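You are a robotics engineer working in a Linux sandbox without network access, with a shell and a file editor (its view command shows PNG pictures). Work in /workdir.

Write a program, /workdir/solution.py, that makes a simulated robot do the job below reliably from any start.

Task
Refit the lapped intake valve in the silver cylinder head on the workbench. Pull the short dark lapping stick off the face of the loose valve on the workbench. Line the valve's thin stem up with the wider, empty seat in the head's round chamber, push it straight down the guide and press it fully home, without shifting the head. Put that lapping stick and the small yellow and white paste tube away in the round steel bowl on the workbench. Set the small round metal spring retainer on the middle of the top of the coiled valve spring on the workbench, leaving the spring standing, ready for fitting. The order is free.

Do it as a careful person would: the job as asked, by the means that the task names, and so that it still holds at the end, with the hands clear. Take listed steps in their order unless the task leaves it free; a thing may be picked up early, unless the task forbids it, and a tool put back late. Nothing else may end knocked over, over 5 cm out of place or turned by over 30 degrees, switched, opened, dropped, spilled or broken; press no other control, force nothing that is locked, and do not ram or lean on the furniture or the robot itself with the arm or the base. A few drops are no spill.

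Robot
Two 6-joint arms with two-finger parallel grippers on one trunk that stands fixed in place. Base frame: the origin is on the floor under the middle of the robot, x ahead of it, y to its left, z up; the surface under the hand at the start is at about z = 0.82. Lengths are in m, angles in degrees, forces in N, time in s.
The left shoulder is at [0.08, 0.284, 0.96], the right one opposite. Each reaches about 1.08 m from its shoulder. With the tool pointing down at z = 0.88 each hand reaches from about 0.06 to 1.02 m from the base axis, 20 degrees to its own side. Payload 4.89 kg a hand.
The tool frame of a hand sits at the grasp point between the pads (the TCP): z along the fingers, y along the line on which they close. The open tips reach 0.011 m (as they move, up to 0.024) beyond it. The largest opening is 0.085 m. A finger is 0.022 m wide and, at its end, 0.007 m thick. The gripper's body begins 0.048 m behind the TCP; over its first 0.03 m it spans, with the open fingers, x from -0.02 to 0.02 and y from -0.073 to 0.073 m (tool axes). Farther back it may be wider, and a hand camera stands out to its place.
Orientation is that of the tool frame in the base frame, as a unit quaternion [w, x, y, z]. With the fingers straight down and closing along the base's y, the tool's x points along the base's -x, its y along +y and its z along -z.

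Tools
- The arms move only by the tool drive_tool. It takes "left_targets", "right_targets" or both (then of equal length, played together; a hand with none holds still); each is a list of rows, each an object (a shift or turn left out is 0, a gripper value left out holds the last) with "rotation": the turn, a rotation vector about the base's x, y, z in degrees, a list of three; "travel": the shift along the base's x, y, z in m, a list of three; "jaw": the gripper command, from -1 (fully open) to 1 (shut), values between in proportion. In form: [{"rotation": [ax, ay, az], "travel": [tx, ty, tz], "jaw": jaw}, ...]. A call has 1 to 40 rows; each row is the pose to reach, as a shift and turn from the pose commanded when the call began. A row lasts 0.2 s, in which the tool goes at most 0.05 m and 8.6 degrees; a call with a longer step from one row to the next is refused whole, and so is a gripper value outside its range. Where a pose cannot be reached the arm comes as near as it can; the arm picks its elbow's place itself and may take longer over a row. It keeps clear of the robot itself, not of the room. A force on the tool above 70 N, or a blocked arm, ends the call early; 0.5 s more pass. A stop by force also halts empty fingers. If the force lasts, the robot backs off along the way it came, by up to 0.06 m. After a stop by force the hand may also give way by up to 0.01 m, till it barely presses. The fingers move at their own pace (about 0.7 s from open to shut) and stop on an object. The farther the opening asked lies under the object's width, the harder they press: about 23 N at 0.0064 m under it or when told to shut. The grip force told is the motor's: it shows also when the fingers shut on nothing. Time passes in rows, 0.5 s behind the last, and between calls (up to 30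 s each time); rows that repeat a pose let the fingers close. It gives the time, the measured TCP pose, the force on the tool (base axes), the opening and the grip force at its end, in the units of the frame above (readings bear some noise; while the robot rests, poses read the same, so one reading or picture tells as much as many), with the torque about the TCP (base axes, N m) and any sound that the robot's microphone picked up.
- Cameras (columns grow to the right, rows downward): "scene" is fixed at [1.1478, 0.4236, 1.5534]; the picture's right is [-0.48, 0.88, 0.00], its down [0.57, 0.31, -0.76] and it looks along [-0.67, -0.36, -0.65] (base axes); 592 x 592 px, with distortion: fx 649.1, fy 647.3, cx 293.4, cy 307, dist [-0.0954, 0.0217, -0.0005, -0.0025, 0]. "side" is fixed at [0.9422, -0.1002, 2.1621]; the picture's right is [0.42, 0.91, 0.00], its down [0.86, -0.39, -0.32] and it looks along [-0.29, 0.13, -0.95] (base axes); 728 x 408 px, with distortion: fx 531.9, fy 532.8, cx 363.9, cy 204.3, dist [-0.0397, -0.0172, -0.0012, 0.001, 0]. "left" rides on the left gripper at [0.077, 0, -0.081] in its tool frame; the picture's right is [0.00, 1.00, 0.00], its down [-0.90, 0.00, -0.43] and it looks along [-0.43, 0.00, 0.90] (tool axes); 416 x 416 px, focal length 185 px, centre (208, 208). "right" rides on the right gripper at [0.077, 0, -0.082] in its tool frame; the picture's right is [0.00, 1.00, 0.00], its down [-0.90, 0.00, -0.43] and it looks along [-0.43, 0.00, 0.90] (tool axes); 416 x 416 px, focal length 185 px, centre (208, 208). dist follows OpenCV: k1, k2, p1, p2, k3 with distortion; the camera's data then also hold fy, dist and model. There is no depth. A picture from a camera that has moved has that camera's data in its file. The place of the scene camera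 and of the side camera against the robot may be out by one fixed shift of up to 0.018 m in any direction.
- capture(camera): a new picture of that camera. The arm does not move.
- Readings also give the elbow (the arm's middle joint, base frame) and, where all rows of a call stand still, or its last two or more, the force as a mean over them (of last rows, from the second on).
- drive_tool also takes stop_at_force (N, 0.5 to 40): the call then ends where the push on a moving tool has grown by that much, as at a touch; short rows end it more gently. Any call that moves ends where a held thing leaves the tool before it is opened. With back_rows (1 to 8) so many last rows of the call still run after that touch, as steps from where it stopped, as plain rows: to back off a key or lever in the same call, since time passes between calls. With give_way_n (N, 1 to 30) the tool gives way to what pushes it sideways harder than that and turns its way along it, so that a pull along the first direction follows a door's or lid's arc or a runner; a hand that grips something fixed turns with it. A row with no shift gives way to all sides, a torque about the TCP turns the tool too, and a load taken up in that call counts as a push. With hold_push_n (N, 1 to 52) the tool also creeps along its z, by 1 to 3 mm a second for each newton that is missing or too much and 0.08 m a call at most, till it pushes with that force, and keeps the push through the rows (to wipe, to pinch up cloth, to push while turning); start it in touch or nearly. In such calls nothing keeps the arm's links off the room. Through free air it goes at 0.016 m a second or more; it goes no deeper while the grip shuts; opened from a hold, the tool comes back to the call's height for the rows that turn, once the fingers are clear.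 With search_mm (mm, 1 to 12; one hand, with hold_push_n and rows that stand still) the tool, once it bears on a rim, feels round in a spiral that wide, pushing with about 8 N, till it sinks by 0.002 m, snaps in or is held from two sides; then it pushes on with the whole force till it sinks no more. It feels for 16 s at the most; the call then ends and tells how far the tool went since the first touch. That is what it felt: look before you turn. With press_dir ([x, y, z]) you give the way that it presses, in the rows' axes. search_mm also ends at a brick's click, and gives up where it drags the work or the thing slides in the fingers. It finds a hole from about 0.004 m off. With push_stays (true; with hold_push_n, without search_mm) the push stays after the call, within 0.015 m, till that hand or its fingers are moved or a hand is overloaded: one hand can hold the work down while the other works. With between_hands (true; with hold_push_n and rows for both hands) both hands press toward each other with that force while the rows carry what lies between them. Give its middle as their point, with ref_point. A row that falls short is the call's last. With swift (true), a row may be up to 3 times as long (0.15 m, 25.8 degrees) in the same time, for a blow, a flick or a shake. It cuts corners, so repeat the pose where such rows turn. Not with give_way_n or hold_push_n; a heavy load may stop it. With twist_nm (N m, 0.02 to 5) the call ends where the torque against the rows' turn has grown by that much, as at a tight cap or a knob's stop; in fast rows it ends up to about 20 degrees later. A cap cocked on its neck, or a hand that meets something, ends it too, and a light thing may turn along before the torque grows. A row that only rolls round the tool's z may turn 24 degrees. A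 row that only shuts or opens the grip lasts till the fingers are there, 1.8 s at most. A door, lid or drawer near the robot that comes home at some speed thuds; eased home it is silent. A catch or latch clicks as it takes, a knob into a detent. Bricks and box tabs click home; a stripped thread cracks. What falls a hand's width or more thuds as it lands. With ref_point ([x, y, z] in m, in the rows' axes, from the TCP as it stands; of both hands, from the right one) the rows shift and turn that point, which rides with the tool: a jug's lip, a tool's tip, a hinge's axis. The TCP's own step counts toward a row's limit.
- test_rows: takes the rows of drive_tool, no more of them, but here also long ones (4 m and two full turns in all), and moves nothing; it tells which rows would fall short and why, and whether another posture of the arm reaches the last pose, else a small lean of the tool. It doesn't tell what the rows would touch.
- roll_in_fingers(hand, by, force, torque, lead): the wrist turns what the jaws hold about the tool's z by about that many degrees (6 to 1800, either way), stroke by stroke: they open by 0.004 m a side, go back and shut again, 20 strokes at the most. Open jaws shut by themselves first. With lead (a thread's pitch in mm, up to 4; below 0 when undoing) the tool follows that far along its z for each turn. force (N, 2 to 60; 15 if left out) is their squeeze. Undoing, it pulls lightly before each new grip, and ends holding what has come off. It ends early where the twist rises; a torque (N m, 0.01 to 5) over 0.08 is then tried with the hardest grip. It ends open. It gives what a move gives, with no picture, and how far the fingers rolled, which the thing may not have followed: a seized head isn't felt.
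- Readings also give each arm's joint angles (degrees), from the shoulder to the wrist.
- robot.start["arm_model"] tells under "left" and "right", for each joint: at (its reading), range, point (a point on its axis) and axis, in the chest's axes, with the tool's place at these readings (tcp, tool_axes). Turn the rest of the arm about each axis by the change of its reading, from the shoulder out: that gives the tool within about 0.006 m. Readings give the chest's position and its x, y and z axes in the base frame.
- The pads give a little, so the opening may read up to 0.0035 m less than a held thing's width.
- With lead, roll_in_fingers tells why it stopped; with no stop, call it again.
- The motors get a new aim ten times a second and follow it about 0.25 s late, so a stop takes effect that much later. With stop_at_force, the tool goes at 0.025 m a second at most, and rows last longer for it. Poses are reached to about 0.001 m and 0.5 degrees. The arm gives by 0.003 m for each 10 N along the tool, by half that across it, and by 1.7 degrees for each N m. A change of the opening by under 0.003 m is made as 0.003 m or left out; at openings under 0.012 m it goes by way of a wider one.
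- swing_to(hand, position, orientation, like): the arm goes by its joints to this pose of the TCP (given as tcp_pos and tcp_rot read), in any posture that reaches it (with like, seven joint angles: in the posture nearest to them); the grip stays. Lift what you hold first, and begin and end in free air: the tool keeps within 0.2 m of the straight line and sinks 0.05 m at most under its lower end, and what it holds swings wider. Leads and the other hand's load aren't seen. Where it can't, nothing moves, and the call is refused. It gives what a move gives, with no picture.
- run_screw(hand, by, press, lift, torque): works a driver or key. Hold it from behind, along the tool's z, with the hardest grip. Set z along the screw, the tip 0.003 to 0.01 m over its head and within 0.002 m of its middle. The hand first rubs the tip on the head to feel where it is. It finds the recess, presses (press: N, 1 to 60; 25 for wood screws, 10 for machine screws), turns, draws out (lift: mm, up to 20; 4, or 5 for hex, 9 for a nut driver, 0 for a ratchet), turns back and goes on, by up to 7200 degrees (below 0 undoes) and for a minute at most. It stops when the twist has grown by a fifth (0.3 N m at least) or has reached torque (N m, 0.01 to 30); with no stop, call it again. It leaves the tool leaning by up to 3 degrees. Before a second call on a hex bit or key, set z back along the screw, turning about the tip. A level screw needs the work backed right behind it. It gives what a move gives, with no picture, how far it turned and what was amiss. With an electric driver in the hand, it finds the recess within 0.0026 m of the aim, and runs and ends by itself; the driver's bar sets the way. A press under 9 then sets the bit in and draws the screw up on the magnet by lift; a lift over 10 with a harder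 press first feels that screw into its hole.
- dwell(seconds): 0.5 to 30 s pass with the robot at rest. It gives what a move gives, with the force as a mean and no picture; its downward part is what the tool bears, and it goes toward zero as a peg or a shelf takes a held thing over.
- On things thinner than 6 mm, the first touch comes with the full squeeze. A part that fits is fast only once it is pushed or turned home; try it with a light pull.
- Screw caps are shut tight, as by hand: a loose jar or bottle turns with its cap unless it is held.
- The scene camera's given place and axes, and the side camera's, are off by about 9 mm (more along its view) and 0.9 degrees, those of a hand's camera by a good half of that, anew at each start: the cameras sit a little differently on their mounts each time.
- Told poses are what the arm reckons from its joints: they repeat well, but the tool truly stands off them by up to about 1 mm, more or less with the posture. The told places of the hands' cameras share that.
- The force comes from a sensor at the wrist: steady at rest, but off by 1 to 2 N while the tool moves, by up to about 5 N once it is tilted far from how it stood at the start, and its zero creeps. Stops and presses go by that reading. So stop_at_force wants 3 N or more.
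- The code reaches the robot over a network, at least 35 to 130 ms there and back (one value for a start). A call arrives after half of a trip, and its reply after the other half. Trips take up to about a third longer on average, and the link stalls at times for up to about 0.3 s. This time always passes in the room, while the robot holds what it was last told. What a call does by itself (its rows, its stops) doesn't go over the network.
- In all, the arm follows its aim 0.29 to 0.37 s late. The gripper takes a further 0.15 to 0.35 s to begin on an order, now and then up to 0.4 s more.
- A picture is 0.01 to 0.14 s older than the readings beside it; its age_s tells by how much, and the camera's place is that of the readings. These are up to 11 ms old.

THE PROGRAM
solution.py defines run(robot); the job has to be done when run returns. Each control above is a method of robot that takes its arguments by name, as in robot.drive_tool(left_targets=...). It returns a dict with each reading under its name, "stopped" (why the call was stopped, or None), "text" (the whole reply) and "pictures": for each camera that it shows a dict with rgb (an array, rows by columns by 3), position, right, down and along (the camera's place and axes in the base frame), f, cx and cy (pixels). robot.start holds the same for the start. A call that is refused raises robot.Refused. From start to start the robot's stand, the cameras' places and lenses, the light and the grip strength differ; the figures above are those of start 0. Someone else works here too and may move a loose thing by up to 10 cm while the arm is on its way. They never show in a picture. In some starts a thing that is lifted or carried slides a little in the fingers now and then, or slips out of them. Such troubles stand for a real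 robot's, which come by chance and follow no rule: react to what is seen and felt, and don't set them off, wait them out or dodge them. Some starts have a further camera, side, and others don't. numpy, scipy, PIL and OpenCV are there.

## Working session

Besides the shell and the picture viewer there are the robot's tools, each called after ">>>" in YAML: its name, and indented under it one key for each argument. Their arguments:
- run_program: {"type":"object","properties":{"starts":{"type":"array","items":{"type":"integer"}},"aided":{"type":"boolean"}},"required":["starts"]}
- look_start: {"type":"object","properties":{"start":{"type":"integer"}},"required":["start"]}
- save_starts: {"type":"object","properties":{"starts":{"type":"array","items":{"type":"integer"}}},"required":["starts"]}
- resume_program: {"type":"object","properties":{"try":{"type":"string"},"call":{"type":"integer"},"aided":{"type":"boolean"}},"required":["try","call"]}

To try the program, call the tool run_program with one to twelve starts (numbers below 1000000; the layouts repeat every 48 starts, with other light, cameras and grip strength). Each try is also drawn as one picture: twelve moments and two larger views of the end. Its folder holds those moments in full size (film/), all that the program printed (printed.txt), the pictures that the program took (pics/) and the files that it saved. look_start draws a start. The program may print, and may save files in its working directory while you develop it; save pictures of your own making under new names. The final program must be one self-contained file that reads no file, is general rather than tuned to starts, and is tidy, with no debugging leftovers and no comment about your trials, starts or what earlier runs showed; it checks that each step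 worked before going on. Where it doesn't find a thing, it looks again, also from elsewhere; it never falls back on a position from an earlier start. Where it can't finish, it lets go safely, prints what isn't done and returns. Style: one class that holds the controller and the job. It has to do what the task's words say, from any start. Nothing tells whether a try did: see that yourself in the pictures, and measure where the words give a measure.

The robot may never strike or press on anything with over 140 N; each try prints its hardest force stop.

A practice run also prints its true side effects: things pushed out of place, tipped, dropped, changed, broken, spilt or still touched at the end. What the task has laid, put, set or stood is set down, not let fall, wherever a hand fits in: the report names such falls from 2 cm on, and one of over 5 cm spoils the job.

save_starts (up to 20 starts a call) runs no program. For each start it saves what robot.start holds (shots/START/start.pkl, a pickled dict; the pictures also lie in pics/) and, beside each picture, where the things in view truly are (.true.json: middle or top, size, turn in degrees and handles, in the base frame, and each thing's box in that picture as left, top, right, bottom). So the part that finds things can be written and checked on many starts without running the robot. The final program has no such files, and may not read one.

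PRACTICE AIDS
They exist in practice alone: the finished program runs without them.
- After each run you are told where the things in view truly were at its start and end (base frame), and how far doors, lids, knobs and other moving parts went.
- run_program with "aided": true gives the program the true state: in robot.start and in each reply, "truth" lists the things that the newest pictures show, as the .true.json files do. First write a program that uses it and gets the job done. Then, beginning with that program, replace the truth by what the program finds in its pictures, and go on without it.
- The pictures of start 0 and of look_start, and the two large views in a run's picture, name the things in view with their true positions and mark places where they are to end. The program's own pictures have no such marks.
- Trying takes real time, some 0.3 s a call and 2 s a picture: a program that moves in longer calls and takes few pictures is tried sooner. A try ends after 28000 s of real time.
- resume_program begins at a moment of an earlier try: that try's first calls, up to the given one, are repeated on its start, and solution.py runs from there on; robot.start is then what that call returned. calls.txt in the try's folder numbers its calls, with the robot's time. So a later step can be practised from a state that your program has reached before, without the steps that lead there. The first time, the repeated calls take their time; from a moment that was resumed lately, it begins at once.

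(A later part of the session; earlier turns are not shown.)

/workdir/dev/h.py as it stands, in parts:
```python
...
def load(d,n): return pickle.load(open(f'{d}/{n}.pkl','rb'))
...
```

```bash
cd /workdir && for s in 6 2 4 8; do echo == $s; grep -A14 "^in_bowl right stick" runs/012_start$s/log.txt | grep -E "spot stick|->" | head -2; grep -A14 "^in_bowl right tube" runs/012_start$s/log.txt | grep -E "spot tube" | head -1; done; sed -n '/^pull_stick_off/,$p' runs/012_start6/log.txt | cut -c1-170 | grep -vE "pic |spot .* [0-9]+ $|spot (valve and stick|retainer) (9|1[0-9]|20) "
```

```text
== 6
      MOVED lapping stick [0.83, 0.078, 0.907] -> [0.831, 0.076, 0.832] -90.0 92
      MOVED valve paste tube [0.833, 0.055, 0.833] -> [0.833, 0.049, 0.833] 11.0 87
      spot tube 27 0.32 [864.    9.9 833. ] yaw 124 | 0.29 [832.1  26.  833. ] yaw 3
== 2
      MOVED lapping stick [0.83, 0.028, 0.907] -> [0.831, 0.027, 0.832] 90.0 92
      MOVED steel wash bowl [0.83, 0.01, 0.85] -> [0.831, 0.008, 0.85] -91.0 0
      spot tube 27 0.30 [866.6 -39.1 833. ] yaw 131 | 0.29 [857.3 -44.8 833. ] yaw 116
== 4
      MOVED lapping stick [0.829, -0.022, 0.906] -> [0.83, -0.022, 0.831] -90.0 92
      MOVED valve paste tube [0.838, -0.046, 0.833] -> [0.837, -0.05, 0.833] 12.0 87
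      spot tube 27 0.31 [863.7 -91.6 833. ] yaw 124 | 0.29 [888.3 -59.7 833. ] yaw 162
== 8
      MOVED lapping stick [0.83, 0.028, 0.908] -> [0.83, 0.028, 0.831] 90.0 92
      MOVED valve paste tube [0.834, 0.003, 0.833] -> [0.835, -0.004, 0.833] 14.0 87
      spot tube 29 0.28 [835.3 -25.4 833. ] yaw 3 | 0.26 [865.2 -40.6 833. ] yaw 126
pull_stick_off valve and stick
find valve and stick left
   #417 t=768 L [692.4  89.1 954.9] yaw 0 lean 0 e [ 0.7  0.  -0.1] F [0.0, -0.4, -0.6] w 85.3  travel<look_down
      spot valve and stick 116 0.78 [615.3  88.8 832.4] yaw 159 | 0.38 [660.7  61.4 832.2] yaw -91
   found valve and stick [615.3  88.8 832.4] yaw 159
take left valve and stick
   #420 t=772 L [593.8  96.8 935.2] yaw -21 lean 5 e [ 0.1 -0.2  0.1] F [0.9, -0.5, -0.4] w 24.4  travel<take
   #421 t=774 L [593.4  97.4 888.1] yaw -21 lean 5 e [-0.3  0.4 -0.5] F [0.7, -0.9, -1.0] w 24.4  travel<take
      fit <genexpr> 0.72 d [-1.4  0.1 -0. ] rot [-0.   0.  -0.5]
   #424 t=778 L [591.3  97.8 849.3] yaw -21 lean 5 e [ 0.9 -0.4  0.5] F [0.7, -0.3, 0.0] w 24.4  take<g
   #425 jaws left 0.0 -> 4.8 F [0.5, -0.5, -0.3]
meeting
   at [560. 160. 853.] yaw 170
   #426 t=782 L [590.9  98.  873.3] yaw -21 lean 5 e [-0.4  0.3 -0.7] F [0.4, -1.0, -1.4] w 4.8  travel<pull_stick_off
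   #427 t=784 L [534.9 174.5 874.3] yaw -10 lean 45 e [-0.3 -0.3  0.3] F [2.3, 2.1, -0.6] w 4.8  travel<pull_stick_off
   #428 t=785 L [534.9 174.9 862.8] yaw -10 lean 45 e [-0.3  0.1 -0.5] F [1.6, 2.8, 0.0] w 4.8  travel<pull_stick_off
   #429 t=789 R [581.1  61.6 974.7] yaw -10 lean 45 e [-0.2 -0.6  0.7] F [1.2, 0.4, -0.4] w 24.8  travel<approach
   #430 t=790 R [581.8  62.5 945.8] yaw -10 lean 45 e [0.5 0.3 0.2] F [1.0, 0.5, -0.4] w 24.8  travel<approach
   #431 t=792 R [590.7 117.7 888.9] yaw -10 lean 45 e [-0.5 -0.2 -0.2] F [0.9, 0.5, -0.1] w 24.8  approach<pull_stick_off
      MOVED intake valve [0.585, 0.1, 0.835] -> [0.528, 0.166, 0.853] -100.0 90
      MOVED lapping stick [0.648, 0.076, 0.829] -> [0.594, 0.154, 0.853] -100.0 90
      fit valve_in_left_hand 0.72 d [-0.4  0.  -1. ] rot [ 0.  -0.5 -0. ]
   #434 t=796 R [595.7 141.4 863.2] yaw -10 lean 45 e [ 0.3 -0.2 -0. ] F [0.7, 0.8, -0.4] w 24.8  pull_stick_off<g
   #435 jaws right 0.0 -> 7.6 F [0.8, 1.2, -0.2]
      TEXT ['heard: pop']
   #436 t=799 R [620.2 137.1 863. ] yaw -10 lean 45 e [ 0.2 -0.  -0.2] F [1.1, 0.1, -1.1] w 7.6  pull_stick_off<g
   #437 t=801 R [648.1 144.1 881.8] yaw -10 lean 0 e [-0.5  0.6 -0. ] F [0.1, -0.3, -1.0] w 7.6  pull_stick_off<g
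put_away stick
   #438 t=803 R [648.4 143.6 920.5] yaw -10 lean 0 e [ 0.3 -0.5  0.3] F [-0.1, -0.9, -0.4] w 7.6  travel<put_away
   #439 t=806 R [832.3  76.7 923.6] yaw -0 lean 7 e [0.3 0.4 0.2] F [-0.2, -0.5, 0.7] w 7.6  travel<put_away
      MOVED lapping stick [0.594, 0.154, 0.853] -> [0.83, 0.078, 0.907] -91.0 85
      fit <genexpr> 0.56 d [1.7 1.1 0. ] rot [ 0.   0.  -0.1]
set_down right
   #442 t=812 R [832.   76.4 857.3] yaw -0 lean 8 e [-0.   0.1  0.9] F [0.8, 0.2, 2.3] w 7.6  set_down<g
      TEXT ['stopped in row 5 (right hand): the force on the tool changed by as much as was asked; the commanded pose now l']
   #443 t=814 R [831.8  76.9 856.1] yaw -0 lean 8 e [-0.2  0.6 13.7] F [0.6, 0.5, 1.7] w 7.6 TOUCH set_down<g
   #444 t=814 R [832.3  76.3 857. ] yaw -0 lean 8 e [ 0.5 -0.6  0.4] F [0.3, -0.2, 0.6] w 7.6  rise<set_down
   #445 jaws right 15.6 -> 15.5 F [0.2, -0.1, 0.5]
   #446 t=818 R [832.1  75.9 886.9] yaw -0 lean 8 e [-0.2 -0.5 -0.2] F [-0.2, 0.0, -0.9] w 15.5  rise<set_down
in_bowl right stick
find bowl right
   #447 t=819 R [832.   76.1 934.3] yaw -0 lean 8 e [-0.1  0.2 -0.2] F [0.1, -0.4, -0.1] w 15.5  travel<look_down
   #448 t=823 R [828.9 -18.  980.6] yaw -90 lean 0 e [-0.4  0.1  0.6] F [-0.3, -0.4, -0.6] w 15.5  travel<look_down
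      MOVED lapping stick [0.83, 0.078, 0.907] -> [0.831, 0.076, 0.832] -90.0 92
      MOVED valve paste tube [0.833, 0.055, 0.833] -> [0.833, 0.049, 0.833] 11.0 87
      spot bowl 120 0.77 [829.4  58.9 880. ] yaw 0
   found bowl [829.4  58.9 880. ] yaw 0
      spot stick 120 0.65 [797.3  76.6 832. ] yaw 179 | 0.54 [862.8  75.8 832. ] yaw -1
   -> True
fit_valve valve
hand_over
meeting
   at [560. 160. 853.] yaw 170
   #451 t=829 R [ 399.7 -499.1 1149.4] yaw -0 lean 0 e [-0.3  0.9 -0.6] F [0.7, -0.7, -0.1] w 15.5  travel<park
   #452 t=830 L [535.  174.6 886.1] yaw -10 lean 45 e [ 0.1 -0.3  0.3] F [1.9, 1.6, -1.3] w 4.8  travel<hand_over
   #453 t=834 L [565.4 189.9 885.1] yaw -100 lean 45 e [ 0.2  0.1 -0.7] F [1.2, 1.5, -0.8] w 4.8  travel<hand_over
   #454 t=835 L [565.2 189.9 870. ] yaw -100 lean 45 e [-0.   0.1  0.7] F [1.2, 1.3, -0.1] w 4.8  travel<hand_over
      MOVED intake valve [0.528, 0.166, 0.853] -> [0.564, 0.184, 0.856] -115.0 46
   #457 t=840 R [542.6  63.  976.9] yaw -40 lean 45 e [-0.3  0.1  0.3] F [1.1, 0.9, -0.1] w 40.5  travel<approach
   #458 t=842 R [552.5 118.4 919.5] yaw -40 lean 45 e [-0.2 -0.2 -0.6] F [1.2, 0.6, -0.1] w 40.5  approach<hand_over
   #461 t=846 R [553.  118.4 920.4] yaw -100 lean 45 e [ 0.3 -0.2  0.3] F [0.3, 1.1, -0.4] w 40.5  hand_over<g
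      fit valve_in_left_hand 0.83 d [-2.2  0.6 -0.3] rot [-0.  -1.   0.3]
   #464 t=849 R [557.  146.  892.4] yaw -100 lean 46 e [-0.1 -0.1  0.2] F [1.6, 0.7, -0.2] w 40.5  hand_over<g
   #465 jaws right 0.0 -> 24.4 F [2.8, 0.6, -0.5]
   #466 jaws left 30.0 -> 30.0 F [1.7, 1.0, -0.4]
   #467 t=853 L [570.8 218.  898.3] yaw -100 lean 45 e [ 0.9 -0.1  0.5] F [1.2, 1.8, -0.9] w 30.0  back_off<hand_over
measure_stem
   #468 t=854 R [556.9 146.1 892.3] yaw -100 lean 46 e [0.  0.1 0. ] F [1.6, 1.0, -0.3] w 24.4  measure_stem<g
      fit measure_stem 0.92 d [-0.   1.5  0. ] rot [-0.  -0.  -0.9]
   #472 t=866 R [557.3 146.1 892.1] yaw -160 lean 46 e [ 0.4  0.1 -0.2] F [1.5, 0.1, -0.6] w 24.4  measure_stem<g
      fit measure_stem 0.89 d [0.2 1.4 0. ] rot [ 0.   0.  -0.8]
   #476 t=875 R [557.3 146.2 892.4] yaw -10 lean 46 e [0.4 0.2 0.1] F [1.4, 0.9, -0.2] w 24.4  measure_stem<g
      fit measure_stem 0.91 d [-0.   1.7 -0. ] rot [-0.  -0.  -1.3]
   #479 t=877 L [576.8 252.8 933.4] yaw -100 lean 45 e [-0.4 -0.2  0.4] F [1.6, 1.9, -0.1] w 30.0  back_off<measure_stem
   #480 t=881 L [ 400.1  499.9 1149.4] yaw -0 lean 0 e [ 0.1 -0.1 -0.6] F [0.8, -0.7, -0.4] w 30.0  travel<park
   face [ 0.4  0.1 17.7] tip [ 0.4 -0.2 85.7]
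insert
   #481 t=884 R [ 557.1  146.4 1011. ] yaw -10 lean 46 e [-0.1  0.2  0.3] F [1.4, 0.3, -1.2] w 24.4  travel<insert
   #482 t=888 R [ 623.   -58.8 1010.7] yaw 0 lean 0 e [-0.4 -0.8 -0. ] F [0.4, 0.2, -0.7] w 24.4  travel<insert
   #483 t=889 R [ 623.8  -58.1 1007.4] yaw 0 lean 0 e [ 0.4 -0.1 -0.3] F [0.3, 0.1, -0.2] w 24.4  travel<insert
      MOVED intake valve [0.563, 0.184, 0.855] -> [0.623, -0.057, 0.955] -11.0 0
      fit <genexpr> 0.87 d [ 0.  -0.4  0. ] rot [ 0.   0.  -0.2]
   #486 t=891 R [ 623.8  -58.2 1007.6] yaw 0 lean 0 e [ 0.4 -0.  -0.1] F [0.3, 0.1, -0.2] w 24.4  insert<g
   #487 t=893 R [623.2 -57.4 967. ] yaw 0 lean 0 e [-0.2  0.8  0.3] F [-0.1, -0.6, 0.0] w 24.4  aim<insert
   #488 t=894 R [623.1 -58.7 966.8] yaw 0 lean 0 e [-0.4 -0.5 -0.2] F [0.0, -0.1, 0.0] w 24.4  aim<insert
   #489 t=895 R [623.8 -57.8 966.9] yaw 0 lean 0 e [0.3 0.4 0.1] F [0.0, -0.6, -0.6] w 24.4  aim<insert
   #490 t=896 R [623.3 -58.6 966.7] yaw 0 lean 0 e [-0.2 -0.4 -0.2] F [0.1, -0.1, -0.5] w 24.4  aim<insert
   #491 t=899 R [623.5 -58.6 954.9] yaw 0 lean 0 e [0.2 0.  0.2] F [0.3, 0.2, -0.7] w 24.4  insert<g
      TEXT ['stopped in row 13 (right hand): the force on the tool changed by as much as was asked; the commanded pose now ']
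   #492 t=903 R [623.9 -58.4 933.7] yaw 0 lean 0 e [0.4 0.2 4. ] F [0.3, -0.6, 0.3] w 24.4 TOUCH insert<g
   #493 t=904 R [623.6 -58.1 934.9] yaw 0 lean 0 e [-0.3  0.3 -0.3] F [-0.4, -0.3, -0.4] w 24.4  rise<insert
   #494 jaws right 34.4 -> 34.4 F [0.1, -0.2, 0.0]
   #495 t=906 R [623.5 -58.4 954.7] yaw -0 lean 0 e [-0.1 -0.3 -0.3] F [0.6, -0.1, -1.0] w 34.4  rise<insert
press_home
   #496 t=907 R [623.6 -58.4 963. ] yaw -0 lean 0 e [0.1 0.  0.2] F [-0.1, 0.4, -0.8] w 34.4  travel<press_home
   #497 t=909 R [623.  -57.6 963. ] yaw 15 lean 0 e [-0.   0.3  0.2] F [0.0, -0.6, -0.7] w 0.0  travel<press_home
   #498 t=910 R [622.8 -57.5 954.4] yaw 15 lean 0 e [-0.2  0.4 -0.4] F [0.1, 0.1, -0.3] w 0.0  travel<press_home
   #499 jaws right 0.0 -> 0.0 F [0.0, 0.1, 0.0]
      TEXT ['stopped in row 21 (right hand): the force on the tool changed by as much as was asked; the commanded pose now ']
   #500 t=916 R [623.1 -57.8 924.9] yaw 15 lean 0 e [ 0.1  0.1 12.1] F [-0.8, -0.8, 1.0] w 0.0 TOUCH press_home<g
   #501 t=917 R [622.7 -58.2 959.7] yaw 15 lean 0 e [-0.4 -0.4 -0.2] F [-0.2, 0.2, -1.2] w 0.0  rise<press_home
   -> True
seated
find head right
   #502 t=918 R [622.7 -58.  963.9] yaw 15 lean 0 e [0.  0.2 0.1] F [0.6, -0.4, -0.7] w 0.0  travel<look_down
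   #503 t=919 R [ 700.   -57.7 1009.8] yaw -0 lean 0 e [-0.   0.2 -0.2] F [-0.8, -0.2, -0.4] w 0.0  travel<look_down
      MOVED intake valve [0.623, -0.057, 0.955] -> [0.624, -0.058, 0.867] -11.0 0
      spot head 128 1.10 [623.2 -57.7 910. ] yaw 15 | 0.37 [618.  -77.3 910. ] yaw 109
   found head [623.2 -57.7 910. ] yaw 15
      fit seated 1.03 d [ 0.  -0.1  0. ] rot [0. 0. 0.]
   -> True
set_retainer retainer
   #506 t=925 R [ 399.2 -499.7 1149.3] yaw -0 lean 0 e [-0.8  0.3 -0.7] F [0.2, 0.1, -0.4] w 0.0  travel<park
   #507 t=928 L [626.  280.5 922.7] yaw 0 lean 0 e [-0.4  0.3 -0.5] F [0.4, 0.1, -0.7] w 30.0  travel<look_down
   #508 t=929 L [626.5 280.1 905.3] yaw 0 lean 0 e [ 0.1 -0.1  0.3] F [0.7, 0.0, -0.8] w 30.0  travel<look_down
      spot retainer 129 0.34 [616.3 321.2 858. ] yaw 0 | 0.30 [552.1 283.7 858. ] yaw 0
find spring left
   #511 t=932 L [626.2 279.9 910.5] yaw 0 lean 0 e [-0.2 -0.3  0.5] F [0.8, -0.9, -0.6] w 30.0  travel<look_down
      spot spring 130 0.92 [549.3 280.1 856. ] yaw 0 | 0.37 [555.7 294.7 856. ] yaw 0
   found spring [549.3 280.1 856. ] yaw 0
find retainer left
   #514 t=944 L [506.5 239.8 910.9] yaw 0 lean 0 e [-0.1  0.2 -0.2] F [1.6, 0.6, -1.0] w 30.0  travel<look_down
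   #515 t=945 L [506.8 239.6 904.9] yaw 0 lean 0 e [ 0.2 -0.  -0.1] F [1.5, -0.1, 0.0] w 30.0  travel<look_down
      spot retainer 131 1.12 [429.5 240.3 822. ] yaw 0 | 0.87 [429.6 240.3 822. ] yaw 0
   found retainer [429.5 240.3 822. ] yaw 0
take left retainer
   #518 t=949 L [429.8 240.8 884.4] yaw -0 lean 0 e [0.3 0.5 0. ] F [1.0, -0.3, -1.1] w 32.8  travel<take
      fit <genexpr> 0.14 d [ 5.1 -4.4  0. ] rot [0.  0.  0.1]
      fit <genexpr> 0.51 d [1.6 0.5 0. ] rot [0.  0.  0.2]
      fit <genexpr> 0.89 d [0.1 0.1 0. ] rot [0. 0. 0.]
   #521 t=953 L [429.5 240.5 844.8] yaw -0 lean 0 e [-0.   0.2  0.4] F [0.5, -0.3, -1.2] w 32.8  take<g
   #522 jaws left 0.0 -> 12.7 F [-1.1, -0.2, 6.7]
   #523 t=956 L [429.1 240.4 896. ] yaw -0 lean 0 e [ 0.   0.2 -1.9] F [0.1, -0.4, -1.2] w 12.7  travel<set_retainer
   #524 t=959 L [574.5 280.  900.9] yaw -0 lean 0 e [ 0.6  0.  -0. ] F [0.1, -0.5, -1.1] w 12.7  travel<set_retainer
      MOVED spring retainer [0.43, 0.24, 0.823] -> [0.575, 0.28, 0.877] -90.0 0
      fit <genexpr> 0.56 d [0.4 0.2 0. ] rot [ 0.  0. -0.]
      fit <genexpr> 1.02 d [0.2 0.1 0. ] rot [ 0.  0. -0.]
   #527 t=962 L [548.9 280.1 898.6] yaw 0 lean 0 e [ 0.   0.1 -0.3] F [1.0, -0.3, -0.7] w 12.7  set_retainer<g
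set_down left
   #528 t=963 L [548.9 280.  890.7] yaw 0 lean 0 e [ 0.   0.  -0.2] F [0.6, -0.5, 0.9] w 12.7  set_down<g
      TEXT ['stopped in row 12 (left hand): the force on the tool changed by as much as was asked; the commanded pose now l']
   #529 t=966 L [548.8 279.8 883. ] yaw -0 lean 0 e [-0.1 -0.2  6.1] F [1.0, -0.8, 0.6] w 12.7 TOUCH set_down<g
   #530 t=967 L [548.8 279.8 883. ] yaw -0 lean 0 e [ 0.   0.  -0.5] F [1.0, -0.6, -0.2] w 12.7  rise<set_down
   #531 jaws left 20.7 -> 21.1 F [1.0, -0.6, -0.1]
   #532 t=969 L [548.6 279.8 913.4] yaw -0 lean 0 e [-0.2  0.   0.5] F [0.2, -0.2, -1.4] w 21.1  rise<set_down
   #533 t=970 L [626.6 279.8 912.2] yaw -0 lean 0 e [ 0.3 -0.3  0.4] F [0.2, -1.0, -0.8] w 21.1  travel<look_down
   #534 t=971 L [626.2 280.1 904.8] yaw -0 lean 0 e [-0.1 -0.  -0.2] F [0.2, -0.2, -0.8] w 21.1  travel<look_down
      MOVED spring retainer [0.575, 0.28, 0.877] -> [0.549, 0.28, 0.859] -90.0 0
      spot retainer 134 0.91 [548.5 280.4 858. ] yaw 0 | 0.77 [548.5 280.4 858. ] yaw 0
clear_hands
   #537 t=974 L [625.9 280.  945.1] yaw -0 lean 1 e [ 0.  -0.2  0.3] F [0.2, -0.6, -0.8] w 21.1  back_off<clear_hands
   #538 t=977 L [ 400.2  499.9 1149.4] yaw 0 lean 0 e [ 0.2 -0.1 -0.6] F [0.8, -0.6, -0.3] w 21.1  travel<park
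PRINT Not done: the paste tube is not in the bowl.
cpu 186.174627748
```

```bash
cd /workdir && python3 - <<'E'
import pickle,cv2,numpy as np
def L(f,c,sc): 
    im=pickle.load(open('runs/'+f+'.pkl','rb'))['rgb'][...,::-1]; h=int(200/sc); return cv2.resize(im[max(c[1]-h,0):c[1]+h,c[0]-h:c[0]+h],(400,400),interpolation=cv2.INTER_CUBIC)
r1=[L(f,(208,120),2.5) for f in('012_start6/027','012_start2/027','012_start8/029','012_start6/120')]
r2=[L(f,(208,120),8) for f in('012_start6/131','010_start9/ret_top','011_start9/ret_top2','011_start9/spring_done')]
cv2.imwrite('pics/a.png',np.vstack([np.hstack(r1),np.hstack(r2)]))
E
for s in 2 4 8; do echo == $s; grep -E "jaws left 0|spot stick|face \[|fit (measure|valve_in)|PRINT|found (valve|stick|tube|ret)|^   at" runs/012_start$s/log.txt | grep -v "not found" | grep -vE "spot stick [0-9]+ $" | cut -c1-120; done
```

```text
== 2
   found tube [ 530.2 -270.1  830. ] yaw 180
PRINT Trouble: the tube is not seen in the bowl.
PRINT Trouble: a place is out of the right hand's reach.
PRINT Trouble: a place is out of the right hand's reach.
PRINT Trouble: a place is out of the right hand's reach.
PRINT Trouble: a place is out of the right hand's reach.
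PRINT Trouble: a place is out of the right hand's reach.
PRINT Trouble: a place is out of the right hand's reach.
PRINT Trouble: a place is out of the right hand's reach.
PRINT Trouble: a place is out of the right hand's reach.
   found valve and stick [615.7  37.9 832.5] yaw 159
   #324 jaws left 0.0 -> 4.8 F [-0.6, -0.8, 0.5]
   at [520. 100. 853.] yaw 170
      fit valve_in_left_hand 0.72 d [ 0.3  0.  -1.1] rot [ 0.  -0.2 -0. ]
      spot stick 92 0.66 [865.3  27.7 832. ] yaw 1 | 0.50 [810.2  25.3 832. ] yaw -177
   at [520. 100. 853.] yaw 170
      fit valve_in_left_hand 0.89 d [-2.6  0.2 -0.3] rot [ 0.  -0.8  0.5]
      fit measure_stem 0.76 d [0.2 1.5 0. ] rot [-0.   0.  -1.6]
      fit measure_stem 0.74 d [0.4 0.4 0. ] rot [ 0.   0.  -0.9]
      fit measure_stem 0.78 d [0.4 1.8 0. ] rot [ 0.  -0.  -0.5]
   face [ 0.7 -0.7 18. ] tip [ 0.5  0.8 86. ]
   found retainer [430.1 189.2 822. ] yaw 0
   #424 jaws left 0.0 -> 19.5 F [-0.8, -0.9, 0.5]
PRINT Not done: the paste tube is not in the bowl.
== 4
   found tube [ 529.3 -320.8  830. ] yaw 180
PRINT Trouble: the tube is not seen in the bowl.
   found valve and stick [615.6 -11.6 832.3] yaw 159
   #369 jaws left 0.0 -> 4.8 F [-0.2, 0.3, 0.5]
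   at [560.  60. 853.] yaw 170
      fit valve_in_left_hand 0.73 d [-0.4  0.  -1.1] rot [-0.  -0.4  0. ]
      spot stick 109 0.59 [796.2 -21.9 832. ] yaw 178 | 0.50 [857.5 -22.5 832. ] yaw -0
   at [560.  60. 853.] yaw 170
      fit valve_in_left_hand 0.83 d [-2.7 -0.1  0.1] rot [-0.  -0.5  0.9]
      fit measure_stem 0.91 d [0.6 1.7 0. ] rot [-0.  -0.  -1.3]
      fit measure_stem 0.93 d [0.9 1.3 0. ] rot [-0.  -0.  -0.9]
      fit measure_stem 0.91 d [ 0.4  1.9 -0. ] rot [-0.   0.  -0.8]
   face [ 0.  -0.2 18.3] tip [ 0.4  0.1 86.3]
PRINT Trouble: the valve slipped out of the right hand.
   found valve [549.   10.8 832.3] yaw -100
   #442 jaws left 0.0 -> 4.8 F [0.1, 0.3, 0.2]
PRINT Trouble: the valve slipped out of the left hand.
   found valve [545.3  -1.2 832.3] yaw -100
   #462 jaws left 0.0 -> 4.8 F [0.1, -0.2, -0.1]
   found valve [538.9  19.9 832.2] yaw -180
   #476 jaws left 0.0 -> 4.8 F [0.3, -0.5, 0.3]
   at [540.  60. 853.] yaw 155
      fit valve_in_left_hand 0.87 d [-1.1  0.1 -2.4] rot [-0.  -3.4  0.9]
      fit measure_stem 1.00 d [0.6 1.5 0. ] rot [-0. -0. -1.]
      fit measure_stem 0.97 d [ 0.9  1.4 -0. ] rot [-0.  -0.  -1.3]
      fit measure_stem 1.00 d [0.2 2.6 0. ] rot [ 0.  -0.  -0.9]
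   face [ 0.   0.6 18.5] tip [ 0.3  0.3 86.5]
PRINT Trouble: the stem does not enter the guide.
   at [ 420. -180.  853.] yaw 155
      fit measure_stem 0.91 d [0.3 2.5 0. ] rot [-0.   0.  -2.1]
      fit measure_stem 0.90 d [0.3 1.9 0. ] rot [ 0.   0.  -1.6]
      fit measure_stem 0.90 d [0.3 1.7 0. ] rot [-0.   0.  -0.4]
   face [ 0.2 -0.3 18.8] tip [ 0.8  1.  86.8]
   found retainer [429.4 140.2 822. ] yaw 0
   #616 jaws left 0.0 -> 19.2 F [0.0, -0.5, 0.3]
PRINT Not done: the paste tube is not in the bowl.
== 8
   found tube [ 529.3 -270.3  830. ] yaw 179
PRINT Trouble: the tube slipped out of the right hand.
   found tube [ 530.5 -269.9  830. ] yaw 179
PRINT Trouble: the tube is not seen in the bowl.
PRINT Trouble: a place is out of the right hand's reach.
PRINT Trouble: a place is out of the right hand's reach.
PRINT Trouble: a place is out of the right hand's reach.
PRINT Trouble: a place is out of the right hand's reach.
PRINT Trouble: a place is out of the right hand's reach.
PRINT Trouble: a place is out of the right hand's reach.
PRINT Trouble: a place is out of the right hand's reach.
PRINT Trouble: a place is out of the right hand's reach.
   found valve and stick [616.3  38.9 832.4] yaw 159
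   #279 jaws left 0.0 -> 4.8 F [-0.2, 0.2, 0.0]
   at [500. 100. 853.] yaw 140
PRINT Trouble: the valve and stick slipped out of the left hand.
   found valve and stick [466.8  77.3 832.2] yaw 127
   #295 jaws left 0.0 -> 4.8 F [0.1, -0.4, 0.6]
   at [460.  80. 853.] yaw 155
      fit valve_in_left_hand 0.67 d [ 0.4  0.  -0.9] rot [ 0.  -0.6  0. ]
PRINT Trouble: the stick slipped out of the right hand.
   at [460.  80. 853.] yaw 155
      fit valve_in_left_hand 0.78 d [-2.7  0.7 -0.6] rot [ 0.   0.7 -0.3]
      fit measure_stem 0.83 d [0.3 1.8 0. ] rot [-0.   0.  -1.1]
      fit measure_stem 0.81 d [0.6 0.2 0. ] rot [ 0.   0.  -1.2]
      fit measure_stem 0.83 d [ 1.   2.9 -0. ] rot [ 0.   0.  -0.9]
   face [ 1.7 -0.5 18.6] tip [ 1.9 -0.8 86.6]
      spot stick 88 0.70 [670.7 -33.5 828.9] yaw -109 | 0.48 [714.9  91.3 829.1] yaw -168
      spot stick 89 0.69 [670.6 -33.7 829. ] yaw -108 | 0.56 [672.6 -68.2 829. ] yaw 104
   found stick [670.6 -33.7 829. ] yaw -108
      spot stick 92 0.54 [863.5  30.  832. ] yaw 4 | 0.45 [812.8  26.6 831.8] yaw -177
   found retainer [430.2 190.3 822. ] yaw 0
   #414 jaws left 0.0 -> 19.2 F [-0.9, 0.0, 0.6]
PRINT Not done: the paste tube is not in the bowl.
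```

View /workdir/pics/a.png

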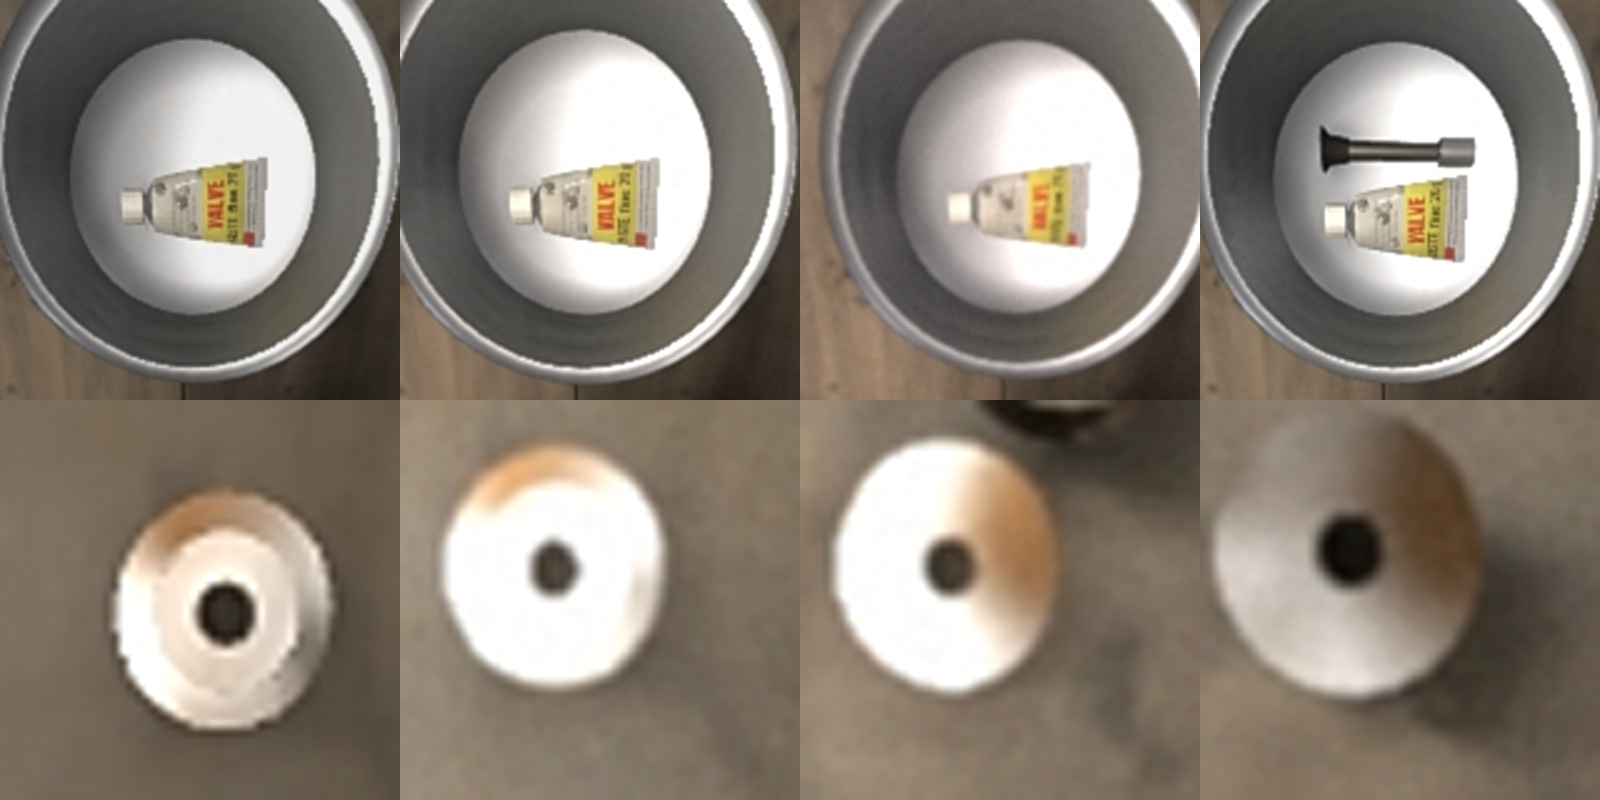

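```bash
cd /workdir && sed -n '/^   face/,/^set_retainer/p' runs/012_start4/log.txt | cut -c1-150 | grep -vE "pic |TEXT|travel<(park|look|approach)|spot .* [0-9]+ $" | awk '!/aim</ || (c++%4==0)' | head -170
```

```text
   face [ 0.  -0.2 18.3] tip [ 0.4  0.1 86.3]
insert
PRINT Trouble: the valve slipped out of the right hand.
clear_hands
fit_valve valve
seated
find head right
      MOVED intake valve [0.563, 0.084, 0.855] -> [0.544, -0.022, 0.828] -12.0 81
      spot head 116 1.09 [ 623.1 -158.6  910. ] yaw 15 | 0.38 [ 637.1 -166.6  910. ] yaw -73
   found head [ 623.1 -158.6  910. ] yaw 15
      fit seated 0.18 d [-4.1 -2.3  0. ] rot [0. 0. 0.]
   -> False
hand_over
find valve left
      spot valve 117 0.75 [549.4  11.2 832. ] yaw -101 | 0.30 [511.9  33.8 832.3] yaw -93
      spot valve 118 0.69 [549.   10.8 832.3] yaw -100 | 0.40 [534.3 -71.9 832.3] yaw 80
   found valve [549.   10.8 832.3] yaw -100
take left valve
   #437 t=769 L [542.9 -25.9 910.8] yaw -100 lean 9 e [ 0.3 -0.3 -0.3] F [-0.2, -0.4, 0.2] w 22.1  travel<take
   #438 t=770 L [542.6 -25.1 886.9] yaw -100 lean 9 e [0.  0.5 0.3] F [-0.3, -0.9, 0.0] w 22.1  travel<take
      fit <genexpr> 0.63 d [-0.6  0.7  0. ] rot [-0.   0.  -0.9]
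   #441 t=775 L [543.7 -19.7 846.8] yaw -100 lean 9 e [ 0.  -0.3 -0.3] F [0.3, 0.1, 0.2] w 22.1  take<g
   #442 jaws left 0.0 -> 4.8 F [0.1, 0.3, 0.2]
lay_aside left
PRINT Trouble: the valve slipped out of the left hand.
clear_hands
   #444 t=779 L [542.5 -26.4 912.4] yaw -100 lean 9 e [-0.2 -0.3  0. ] F [0.5, -0.1, 0.2] w 0.0  back_off<clear_hands
fit_valve valve
seated
find head right
      MOVED intake valve [0.544, -0.022, 0.828] -> [0.541, -0.034, 0.828] -11.0 81
      spot head 120 1.10 [ 623.1 -158.8  910. ] yaw 15 | 0.38 [ 637.  -166.8  910. ] yaw -73
   found head [ 623.1 -158.8  910. ] yaw 15
      fit seated 0.18 d [-4.  -2.6  0. ] rot [ 0.  0. -0.]
   -> False
hand_over
find valve left
      spot valve 121 0.72 [545.3  -1.2 832.3] yaw -99 | 0.39 [532.1 -84.9 832.4] yaw 82
      spot valve 122 0.71 [545.3  -1.2 832.3] yaw -100 | 0.38 [532.1 -80.7 832.5] yaw 81
   found valve [545.3  -1.2 832.3] yaw -100
take left valve
   #457 t=805 L [539.1 -37.6 910.3] yaw -100 lean 9 e [ 0.1 -0.  -0.2] F [-0.1, -0.1, 0.0] w 22.1  travel<take
   #458 t=806 L [539.1 -37.5 886.8] yaw -100 lean 9 e [0.1 0.1 0.1] F [-0.1, 0.3, 0.5] w 22.1  travel<take
      fit <genexpr> 0.67 d [-0.5  0.9  0. ] rot [ 0.   0.  -0.5]
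   #461 t=810 L [539.7 -31.3 847.3] yaw -100 lean 9 e [-0.4  0.1  0.1] F [0.5, 0.6, 0.3] w 22.1  take<g
   #462 jaws left 0.0 -> 4.8 F [0.1, -0.2, -0.1]
lay_aside left
   #463 t=813 L [539.9 -31.2 873.5] yaw -100 lean 9 e [0.2 0.1 0.1] F [0.3, 0.2, 0.0] w 4.8  travel<lay_aside
   #464 t=816 L [509.9  19.5 876.7] yaw -180 lean 9 e [ 0.5 -0.5 -0.6] F [0.2, -0.7, 0.0] w 4.8  travel<lay_aside
   #465 t=819 L [509.3  20.  847. ] yaw -180 lean 9 e [-0.1 -0.  29.7] F [-0.3, -0.7, 0.6] w 4.8 TOUCH lay_aside<g
   #466 jaws left 12.8 -> 12.8 F [-0.3, -0.8, -0.1]
   #467 t=822 L [502.8  20.1 886.6] yaw -180 lean 9 e [-0.2 -0.2  0.1] F [0.0, 0.0, -0.6] w 12.8  back_off<lay_aside
find valve left
      MOVED intake valve [0.541, -0.034, 0.828] -> [0.506, 0.02, 0.827] -92.0 82
      spot valve 124 0.66 [538.9  19.9 832.2] yaw -180 | 0.37 [507.7  31.  832.4] yaw -90
   found valve [538.9  19.9 832.2] yaw -180
take left valve
   #472 t=833 L [502.4  19.3 886.4] yaw 0 lean 9 e [ 0.5 -0.5 -0.2] F [0.6, -0.6, -0.2] w 22.1  travel<take
      fit <genexpr> 0.73 d [-1.3 -0.3  0. ] rot [-0.  -0.  -0.4]
   #475 t=837 L [507.5  19.7 846.8] yaw 0 lean 9 e [-0.7 -0.1 -0.3] F [0.1, -0.3, 0.0] w 22.1  take<g
   #476 jaws left 0.0 -> 4.8 F [0.3, -0.5, 0.3]
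meeting
   at [540.  60. 853.] yaw 155
   #477 t=842 L [507.8  19.7 887.7] yaw 1 lean 9 e [ 0.3  0.1 -0.1] F [-0.1, -0.2, -0.9] w 4.8  travel<hand_over
   #478 t=846 L [554.3  90.8 888.2] yaw -115 lean 45 e [ 0.1 -0.   0.4] F [0.1, -1.1, 0.1] w 4.8  travel<hand_over
   #479 t=848 L [554.3  90.9 870.7] yaw -115 lean 45 e [ 0.1  0.1 -0.6] F [0.0, -1.6, 0.8] w 4.8  travel<hand_over
      MOVED intake valve [0.506, 0.02, 0.827] -> [0.55, 0.083, 0.853] 147.0 48
   #483 t=854 R [522.8  21.6 920. ] yaw -55 lean 45 e [ 0.6 -0.3 -0.1] F [-1.1, 2.4, -1.5] w 40.0  approach<hand_over
   #486 t=858 R [521.8  22.  919.7] yaw -115 lean 45 e [-0.4  0.1 -0.4] F [-0.6, 2.2, -1.6] w 40.0  hand_over<g
      fit valve_in_left_hand 0.87 d [-1.1  0.1 -2.4] rot [-0.  -3.4  0.9]
   #489 t=862 R [533.2  45.8 889. ] yaw -115 lean 49 e [-0.3 -0.1  0.9] F [-0.8, 2.5, -1.1] w 40.0  hand_over<g
   #490 jaws right 0.0 -> 24.3 F [-0.3, 2.1, -1.5]
   #491 jaws left 30.0 -> 30.1 F [0.6, -1.3, 1.1]
   #492 t=865 L [566.2 116.3 899.7] yaw -115 lean 45 e [ 0.  -0.2  0.5] F [0.0, -1.8, 0.7] w 30.1  back_off<hand_over
measure_stem
   #493 t=866 R [533.4  46.1 888.6] yaw -115 lean 49 e [-0.1  0.1  0. ] F [-1.0, 2.6, -1.5] w 24.3  measure_stem<g
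      fit measure_stem 1.00 d [0.6 1.5 0. ] rot [-0. -0. -1.]
   #497 t=878 R [533.7  45.7 888.2] yaw -175 lean 49 e [ 0.2 -0.3 -0.4] F [-0.6, 2.2, -1.7] w 24.3  measure_stem<g
      fit measure_stem 0.97 d [ 0.9  1.4 -0. ] rot [-0.  -0.  -1.3]
   #501 t=887 R [533.6  46.  888.8] yaw -25 lean 49 e [0.1 0.  0.2] F [-0.8, 2.9, -1.7] w 24.3  measure_stem<g
      fit measure_stem 1.00 d [0.2 2.6 0. ] rot [ 0.  -0.  -0.9]
   #504 t=889 L [581.4 148.  935. ] yaw -115 lean 45 e [ 0.1  0.2 -0.1] F [-0.3, -1.4, 0.6] w 30.1  back_off<measure_stem
   face [ 0.   0.6 18.5] tip [ 0.3  0.3 86.5]
insert
   #506 t=896 R [ 533.5   45.8 1011.7] yaw -25 lean 49 e [-0.1 -0.2  0.2] F [-0.6, 2.5, -2.1] w 24.3  travel<insert
   #507 t=901 R [ 622.5 -159.1 1011.6] yaw 0 lean 0 e [-0.5  0.4  0.1] F [0.2, 0.4, -0.1] w 24.3  travel<insert
   #508 t=902 R [ 623.4 -160.  1008.2] yaw 0 lean 0 e [ 0.4 -0.5 -0.3] F [0.3, 0.3, -0.2] w 24.3  travel<insert
      MOVED intake valve [0.55, 0.083, 0.854] -> [0.623, -0.159, 0.955] -101.0 1
      fit <genexpr> 0.92 d [0.3 0.  0. ] rot [ 0.   0.  -0.2]
   #511 t=904 R [ 623.3 -158.8 1008.5] yaw -0 lean 1 e [0.1 0.6 0. ] F [0.6, 0.3, -0.4] w 24.3  insert<g
   #512 t=906 R [ 623.  -159.4  966.7] yaw 0 lean 1 e [-0.2  0.  -0.8] F [0.2, 0.3, -0.1] w 24.3  aim<insert
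   #516 t=910 R [ 622.3 -158.8  965.7] yaw 0 lean 1 e [-0.2 -0.1  9.9] F [0.1, -0.1, 1.0] w 24.3 TOUCH insert<g
   #517 t=911 R [ 621.9 -159.   967.7] yaw 0 lean 1 e [-0.4 -0.2  0.2] F [0.4, 0.0, -0.1] w 24.3  rise<insert
   #518 t=912 R [ 624.4 -159.6  967.5] yaw 0 lean 1 e [-0.3 -0.2  0. ] F [0.3, 0.3, 0.0] w 24.3  aim<insert
   #519 t=914 R [ 624.6 -159.4  965.6] yaw 0 lean 1 e [ 0.2  0.2 10.1] F [0.1, 0.4, 0.7] w 24.3 TOUCH insert<g
   #520 t=915 R [ 624.2 -159.5  967.4] yaw 0 lean 1 e [-0.4 -0.1 -0.1] F [0.6, 0.2, -0.5] w 24.3  rise<insert
   #524 t=919 R [ 621.4 -160.6  967.5] yaw -0 lean 1 e [-0.4 -0.7  0. ] F [0.5, 0.4, -0.5] w 24.3  aim<insert
   #525 t=920 R [ 621.4 -160.4  965.6] yaw -0 lean 1 e [ 0.   0.2 10.1] F [0.9, 0.3, 0.2] w 24.3 TOUCH insert<g
   #526 t=921 R [ 621.4 -160.5  967.7] yaw -0 lean 1 e [ 0.  -0.1  0.2] F [1.0, 0.2, -0.6] w 24.3  rise<insert
   #530 t=925 R [ 623.9 -157.4  967.2] yaw 0 lean 0 e [-0.   0.3 -0.3] F [0.4, 0.3, -0.3] w 24.3  aim<insert
   #531 t=926 R [ 623.8 -157.2  965.7] yaw 0 lean 0 e [-0.1  0.2 10.5] F [0.3, 0.1, 0.6] w 24.3 TOUCH insert<g
   #532 t=928 R [ 623.9 -157.3  967.4] yaw 0 lean 0 e [ 0.1 -0.1 -0.1] F [0.4, 0.2, -0.6] w 24.3  rise<insert
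   #536 t=931 R [ 623.6 -161.   967.3] yaw 0 lean 0 e [ 0.7 -0.2  0. ] F [0.6, 0.1, -0.1] w 24.3  aim<insert
   #537 t=933 R [ 622.9 -160.5  965.7] yaw 0 lean 0 e [-0.7  0.5 10.4] F [0.3, 0.1, 0.6] w 24.3 TOUCH insert<g
   #538 t=934 R [ 622.9 -160.4  967.4] yaw 0 lean 0 e [ 0.   0.1 -0.1] F [0.3, 0.0, -0.3] w 24.3  rise<insert
   #542 t=938 R [ 621.9 -158.9  967.5] yaw 0 lean 1 e [ 0.  -0.7 -0.1] F [0.4, 0.2, -0.1] w 24.3  aim<insert
   #543 t=939 R [ 622.1 -158.7  965.5] yaw 0 lean 1 e [ 0.2  0.2 10. ] F [0.5, 0.2, 0.8] w 24.3 TOUCH insert<g
   #544 t=940 R [ 621.9 -158.6  967.6] yaw 0 lean 1 e [-0.2  0.1  0.1] F [0.3, 0.4, -0.1] w 24.3  rise<insert
   #548 t=944 R [ 624.1 -160.3  967.2] yaw -0 lean 0 e [-0.3  0.7  0. ] F [0.3, 0.3, -0.1] w 24.3  aim<insert
   #549 t=946 R [ 623.9 -160.3  965.5] yaw -0 lean 0 e [-0.2  0.  10.3] F [0.3, -0.1, 0.7] w 24.3 TOUCH insert<g
   #550 t=947 R [ 624.  -160.5  967.7] yaw -0 lean 0 e [ 0.1 -0.2  0.2] F [0.1, 0.3, -0.3] w 24.3  rise<insert
   #551 t=948 R [ 623.1 -159.5 1008.2] yaw 0 lean 0 e [-0.1 -0.1 -0.3] F [0.3, 0.1, -0.5] w 24.3  insert<g
PRINT Trouble: the stem does not enter the guide.
clear_hands
fit_valve valve
meeting
   at [ 420. -180.  853.] yaw 155
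   #552 t=950 R [ 623.3 -159.6 1011.2] yaw 0 lean 0 e [ 0.2 -0.1 -0.3] F [0.2, 0.2, -0.5] w 24.3  travel<fit_valve
   #553 t=954 R [ 414.5 -190.9 1011.6] yaw -115 lean 45 e [-0.3  0.3  0.1] F [-0.7, 2.5, -1.9] w 24.3  travel<fit_valve
   #554 t=957 R [ 415.3 -191.3  891.2] yaw -115 lean 45 e [ 0.5 -0.1  0.8] F [-0.6, 2.7, -1.2] w 24.3  travel<fit_valve
   #556 t=965 L [ 443.9 -128.3  896.6] yaw -115 lean 45 e [-0.6 -0.9  0.2] F [0.4, -1.1, 0.1] w 30.1  approach<fit_valve
measure_stem
   #557 t=966 R [ 415.  -191.2  891.2] yaw -115 lean 45 e [-0.1  0.   0. ] F [-0.7, 2.5, -1.3] w 24.3  measure_stem<g
      MOVED intake valve [0.623, -0.159, 0.955] -> [0.431, -0.156, 0.854] 147.0 46
      fit measure_stem 0.91 d [0.3 2.5 0. ] rot [-0.   0.  -2.1]
   #560 t=970 R [ 415.1 -191.4  890.8] yaw -175 lean 45 e [ 0.  -0.2 -0.4] F [-1.0, 2.4, -1.5] w 24.3  measure_stem<g
      fit measure_stem 0.90 d [0.3 1.9 0. ] rot [ 0.   0.  -1.6]
   #563 t=976 R [ 415.2 -191.1  890.9] yaw -26 lean 45 e [ 0.1  0.1 -0.3] F [-0.7, 2.3, -1.6] w 24.3  measure_stem<g
      fit measure_stem 0.90 d [0.3 1.7 0. ] rot [-0.   0.  -0.4]
   #566 t=979 L [459.3 -95.6 931.8] yaw -115 lean 45 e [ 0.2  0.5 -0.3] F [-0.2, -1.3, 0.2] w 30.1  back_off<measure_stem
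   face [ 0.2 -0.3 18.8] tip [ 0.8  1.  86.8]
insert
   #568 t=986 R [ 415.  -191.2 1012.1] yaw -25 lean 45 e [-0.3 -0.1  0.3] F [-0.7, 2.6, -2.1] w 24.3  travel<insert
   #569 t=990 R [ 623.  -158.  1011.7] yaw -0 lean 2 e [-0.1  0.1 -0.1] F [-0.2, -0.1, -0.1] w 24.3  travel<insert
   #570 t=991 R [ 623.2 -157.9 1008.8] yaw 0 lean 1 e [0.1 0.2 0. ] F [0.1, 0.0, 0.2] w 24.3  travel<insert
      MOVED intake valve [0.431, -0.156, 0.854] -> [0.623, -0.158, 0.955] -101.0 1
      fit <genexpr> 0.93 d [0.2 0.3 0. ] rot [ 0.   0.  -0.1]
   #573 t=993 R [ 623.7 -158.4 1008.8] yaw -0 lean 1 e [ 0.5 -0.5  0. ] F [0.0, 0.3, 0.0] w 24.3  insert<g
   #577 t=998 R [ 623.  -159.5  968. ] yaw -0 lean 1 e [ 0.1 -1.1  0. ] F [0.2, 0.2, -0.1] w 24.3  aim<insert
   #578 t=1000 R [ 622.9 -159.   965.8] yaw -0 lean 1 e [-0.1  0.5  9.8] F [0.2, 0.1, 1.0] w 24.3 TOUCH insert<g
   #579 t=1001 R [ 623.  -158.9  967.5] yaw -0 lean 1 e [ 0.1  0.1 -0.3] F [0.5, 0.3, -0.3] w 24.3  rise<insert
   #583 t=1004 R [ 623.9 -157.7  968.3] yaw 0 lean 1 e [-0.8  0.2 -0.1] F [0.2, 0.6, -0.5] w 24.3  aim<insert
   #584 t=1008 R [ 624.  -157.6  956.3] yaw 0 lean 1 e [0.1 0.1 0. ] F [0.2, 0.4, 0.0] w 24.3  insert<g
   #585 t=1011 R [ 624.  -157.7  934.4] yaw 0 lean 1 e [ 0.  -0.1  3.6] F [0.5, 0.4, 1.4] w 24.3 TOUCH insert<g
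   #586 t=1012 R [ 623.5 -157.7  935.3] yaw 0 lean 1 e [-0.5  0.  -0.6] F [0.5, 0.3, 0.1] w 24.3  rise<insert
   #587 jaws right 34.3 -> 34.6 F [0.2, 0.3, 0.3]
   #588 t=1015 R [ 624.1 -158.   955.4] yaw 0 lean 1 e [ 0.6 -0.3  0. ] F [0.3, 0.5, -0.4] w 34.6  rise<insert
press_home
   #589 t=1016 R [ 624.1 -157.9  963.5] yaw 0 lean 1 e [0.  0.1 0.3] F [0.3, 0.7, -0.2] w 34.6  travel<press_home
   #590 t=1017 R [ 623.7 -158.5  963.4] yaw 15 lean 0 e [0.6 0.3 0.2] F [0.0, 0.4, -0.2] w 0.0  travel<press_home
   #591 t=1018 R [ 622.8 -159.4  954.8] yaw 15 lean 0 e [-0.3 -0.6  0. ] F [0.5, 0.2, 0.2] w 0.0  travel<press_home
   #592 jaws right 0.0 -> 0.0 F [0.5, 0.4, -0.1]
   #593 t=1024 R [ 623.3 -158.4  925.4] yaw 15 lean 0 e [ 0.2  0.4 12.6] F [0.1, 0.4, 1.3] w 0.0 TOUCH press_home<g
   #594 t=1025 R [ 623.1 -158.6  960.1] yaw 15 lean 0 e [-0.2 -0.2 -0.3] F [0.3, 0.3, -0.3] w 0.0  rise<press_home
   -> True
seated
find head right
      MOVED intake valve [0.623, -0.158, 0.955] -> [0.624, -0.158, 0.867] -101.0 0
      spot head 137 1.08 [ 623.  -158.6  910. ] yaw 15 | 0.35 [ 637.  -166.6  910. ] yaw -73
   found head [ 623.  -158.6  910. ] yaw 15
      fit seated 1.04 d [ 0.2 -0.   0. ] rot [0. 0. 0.]
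   -> True
set_retainer retainer
```

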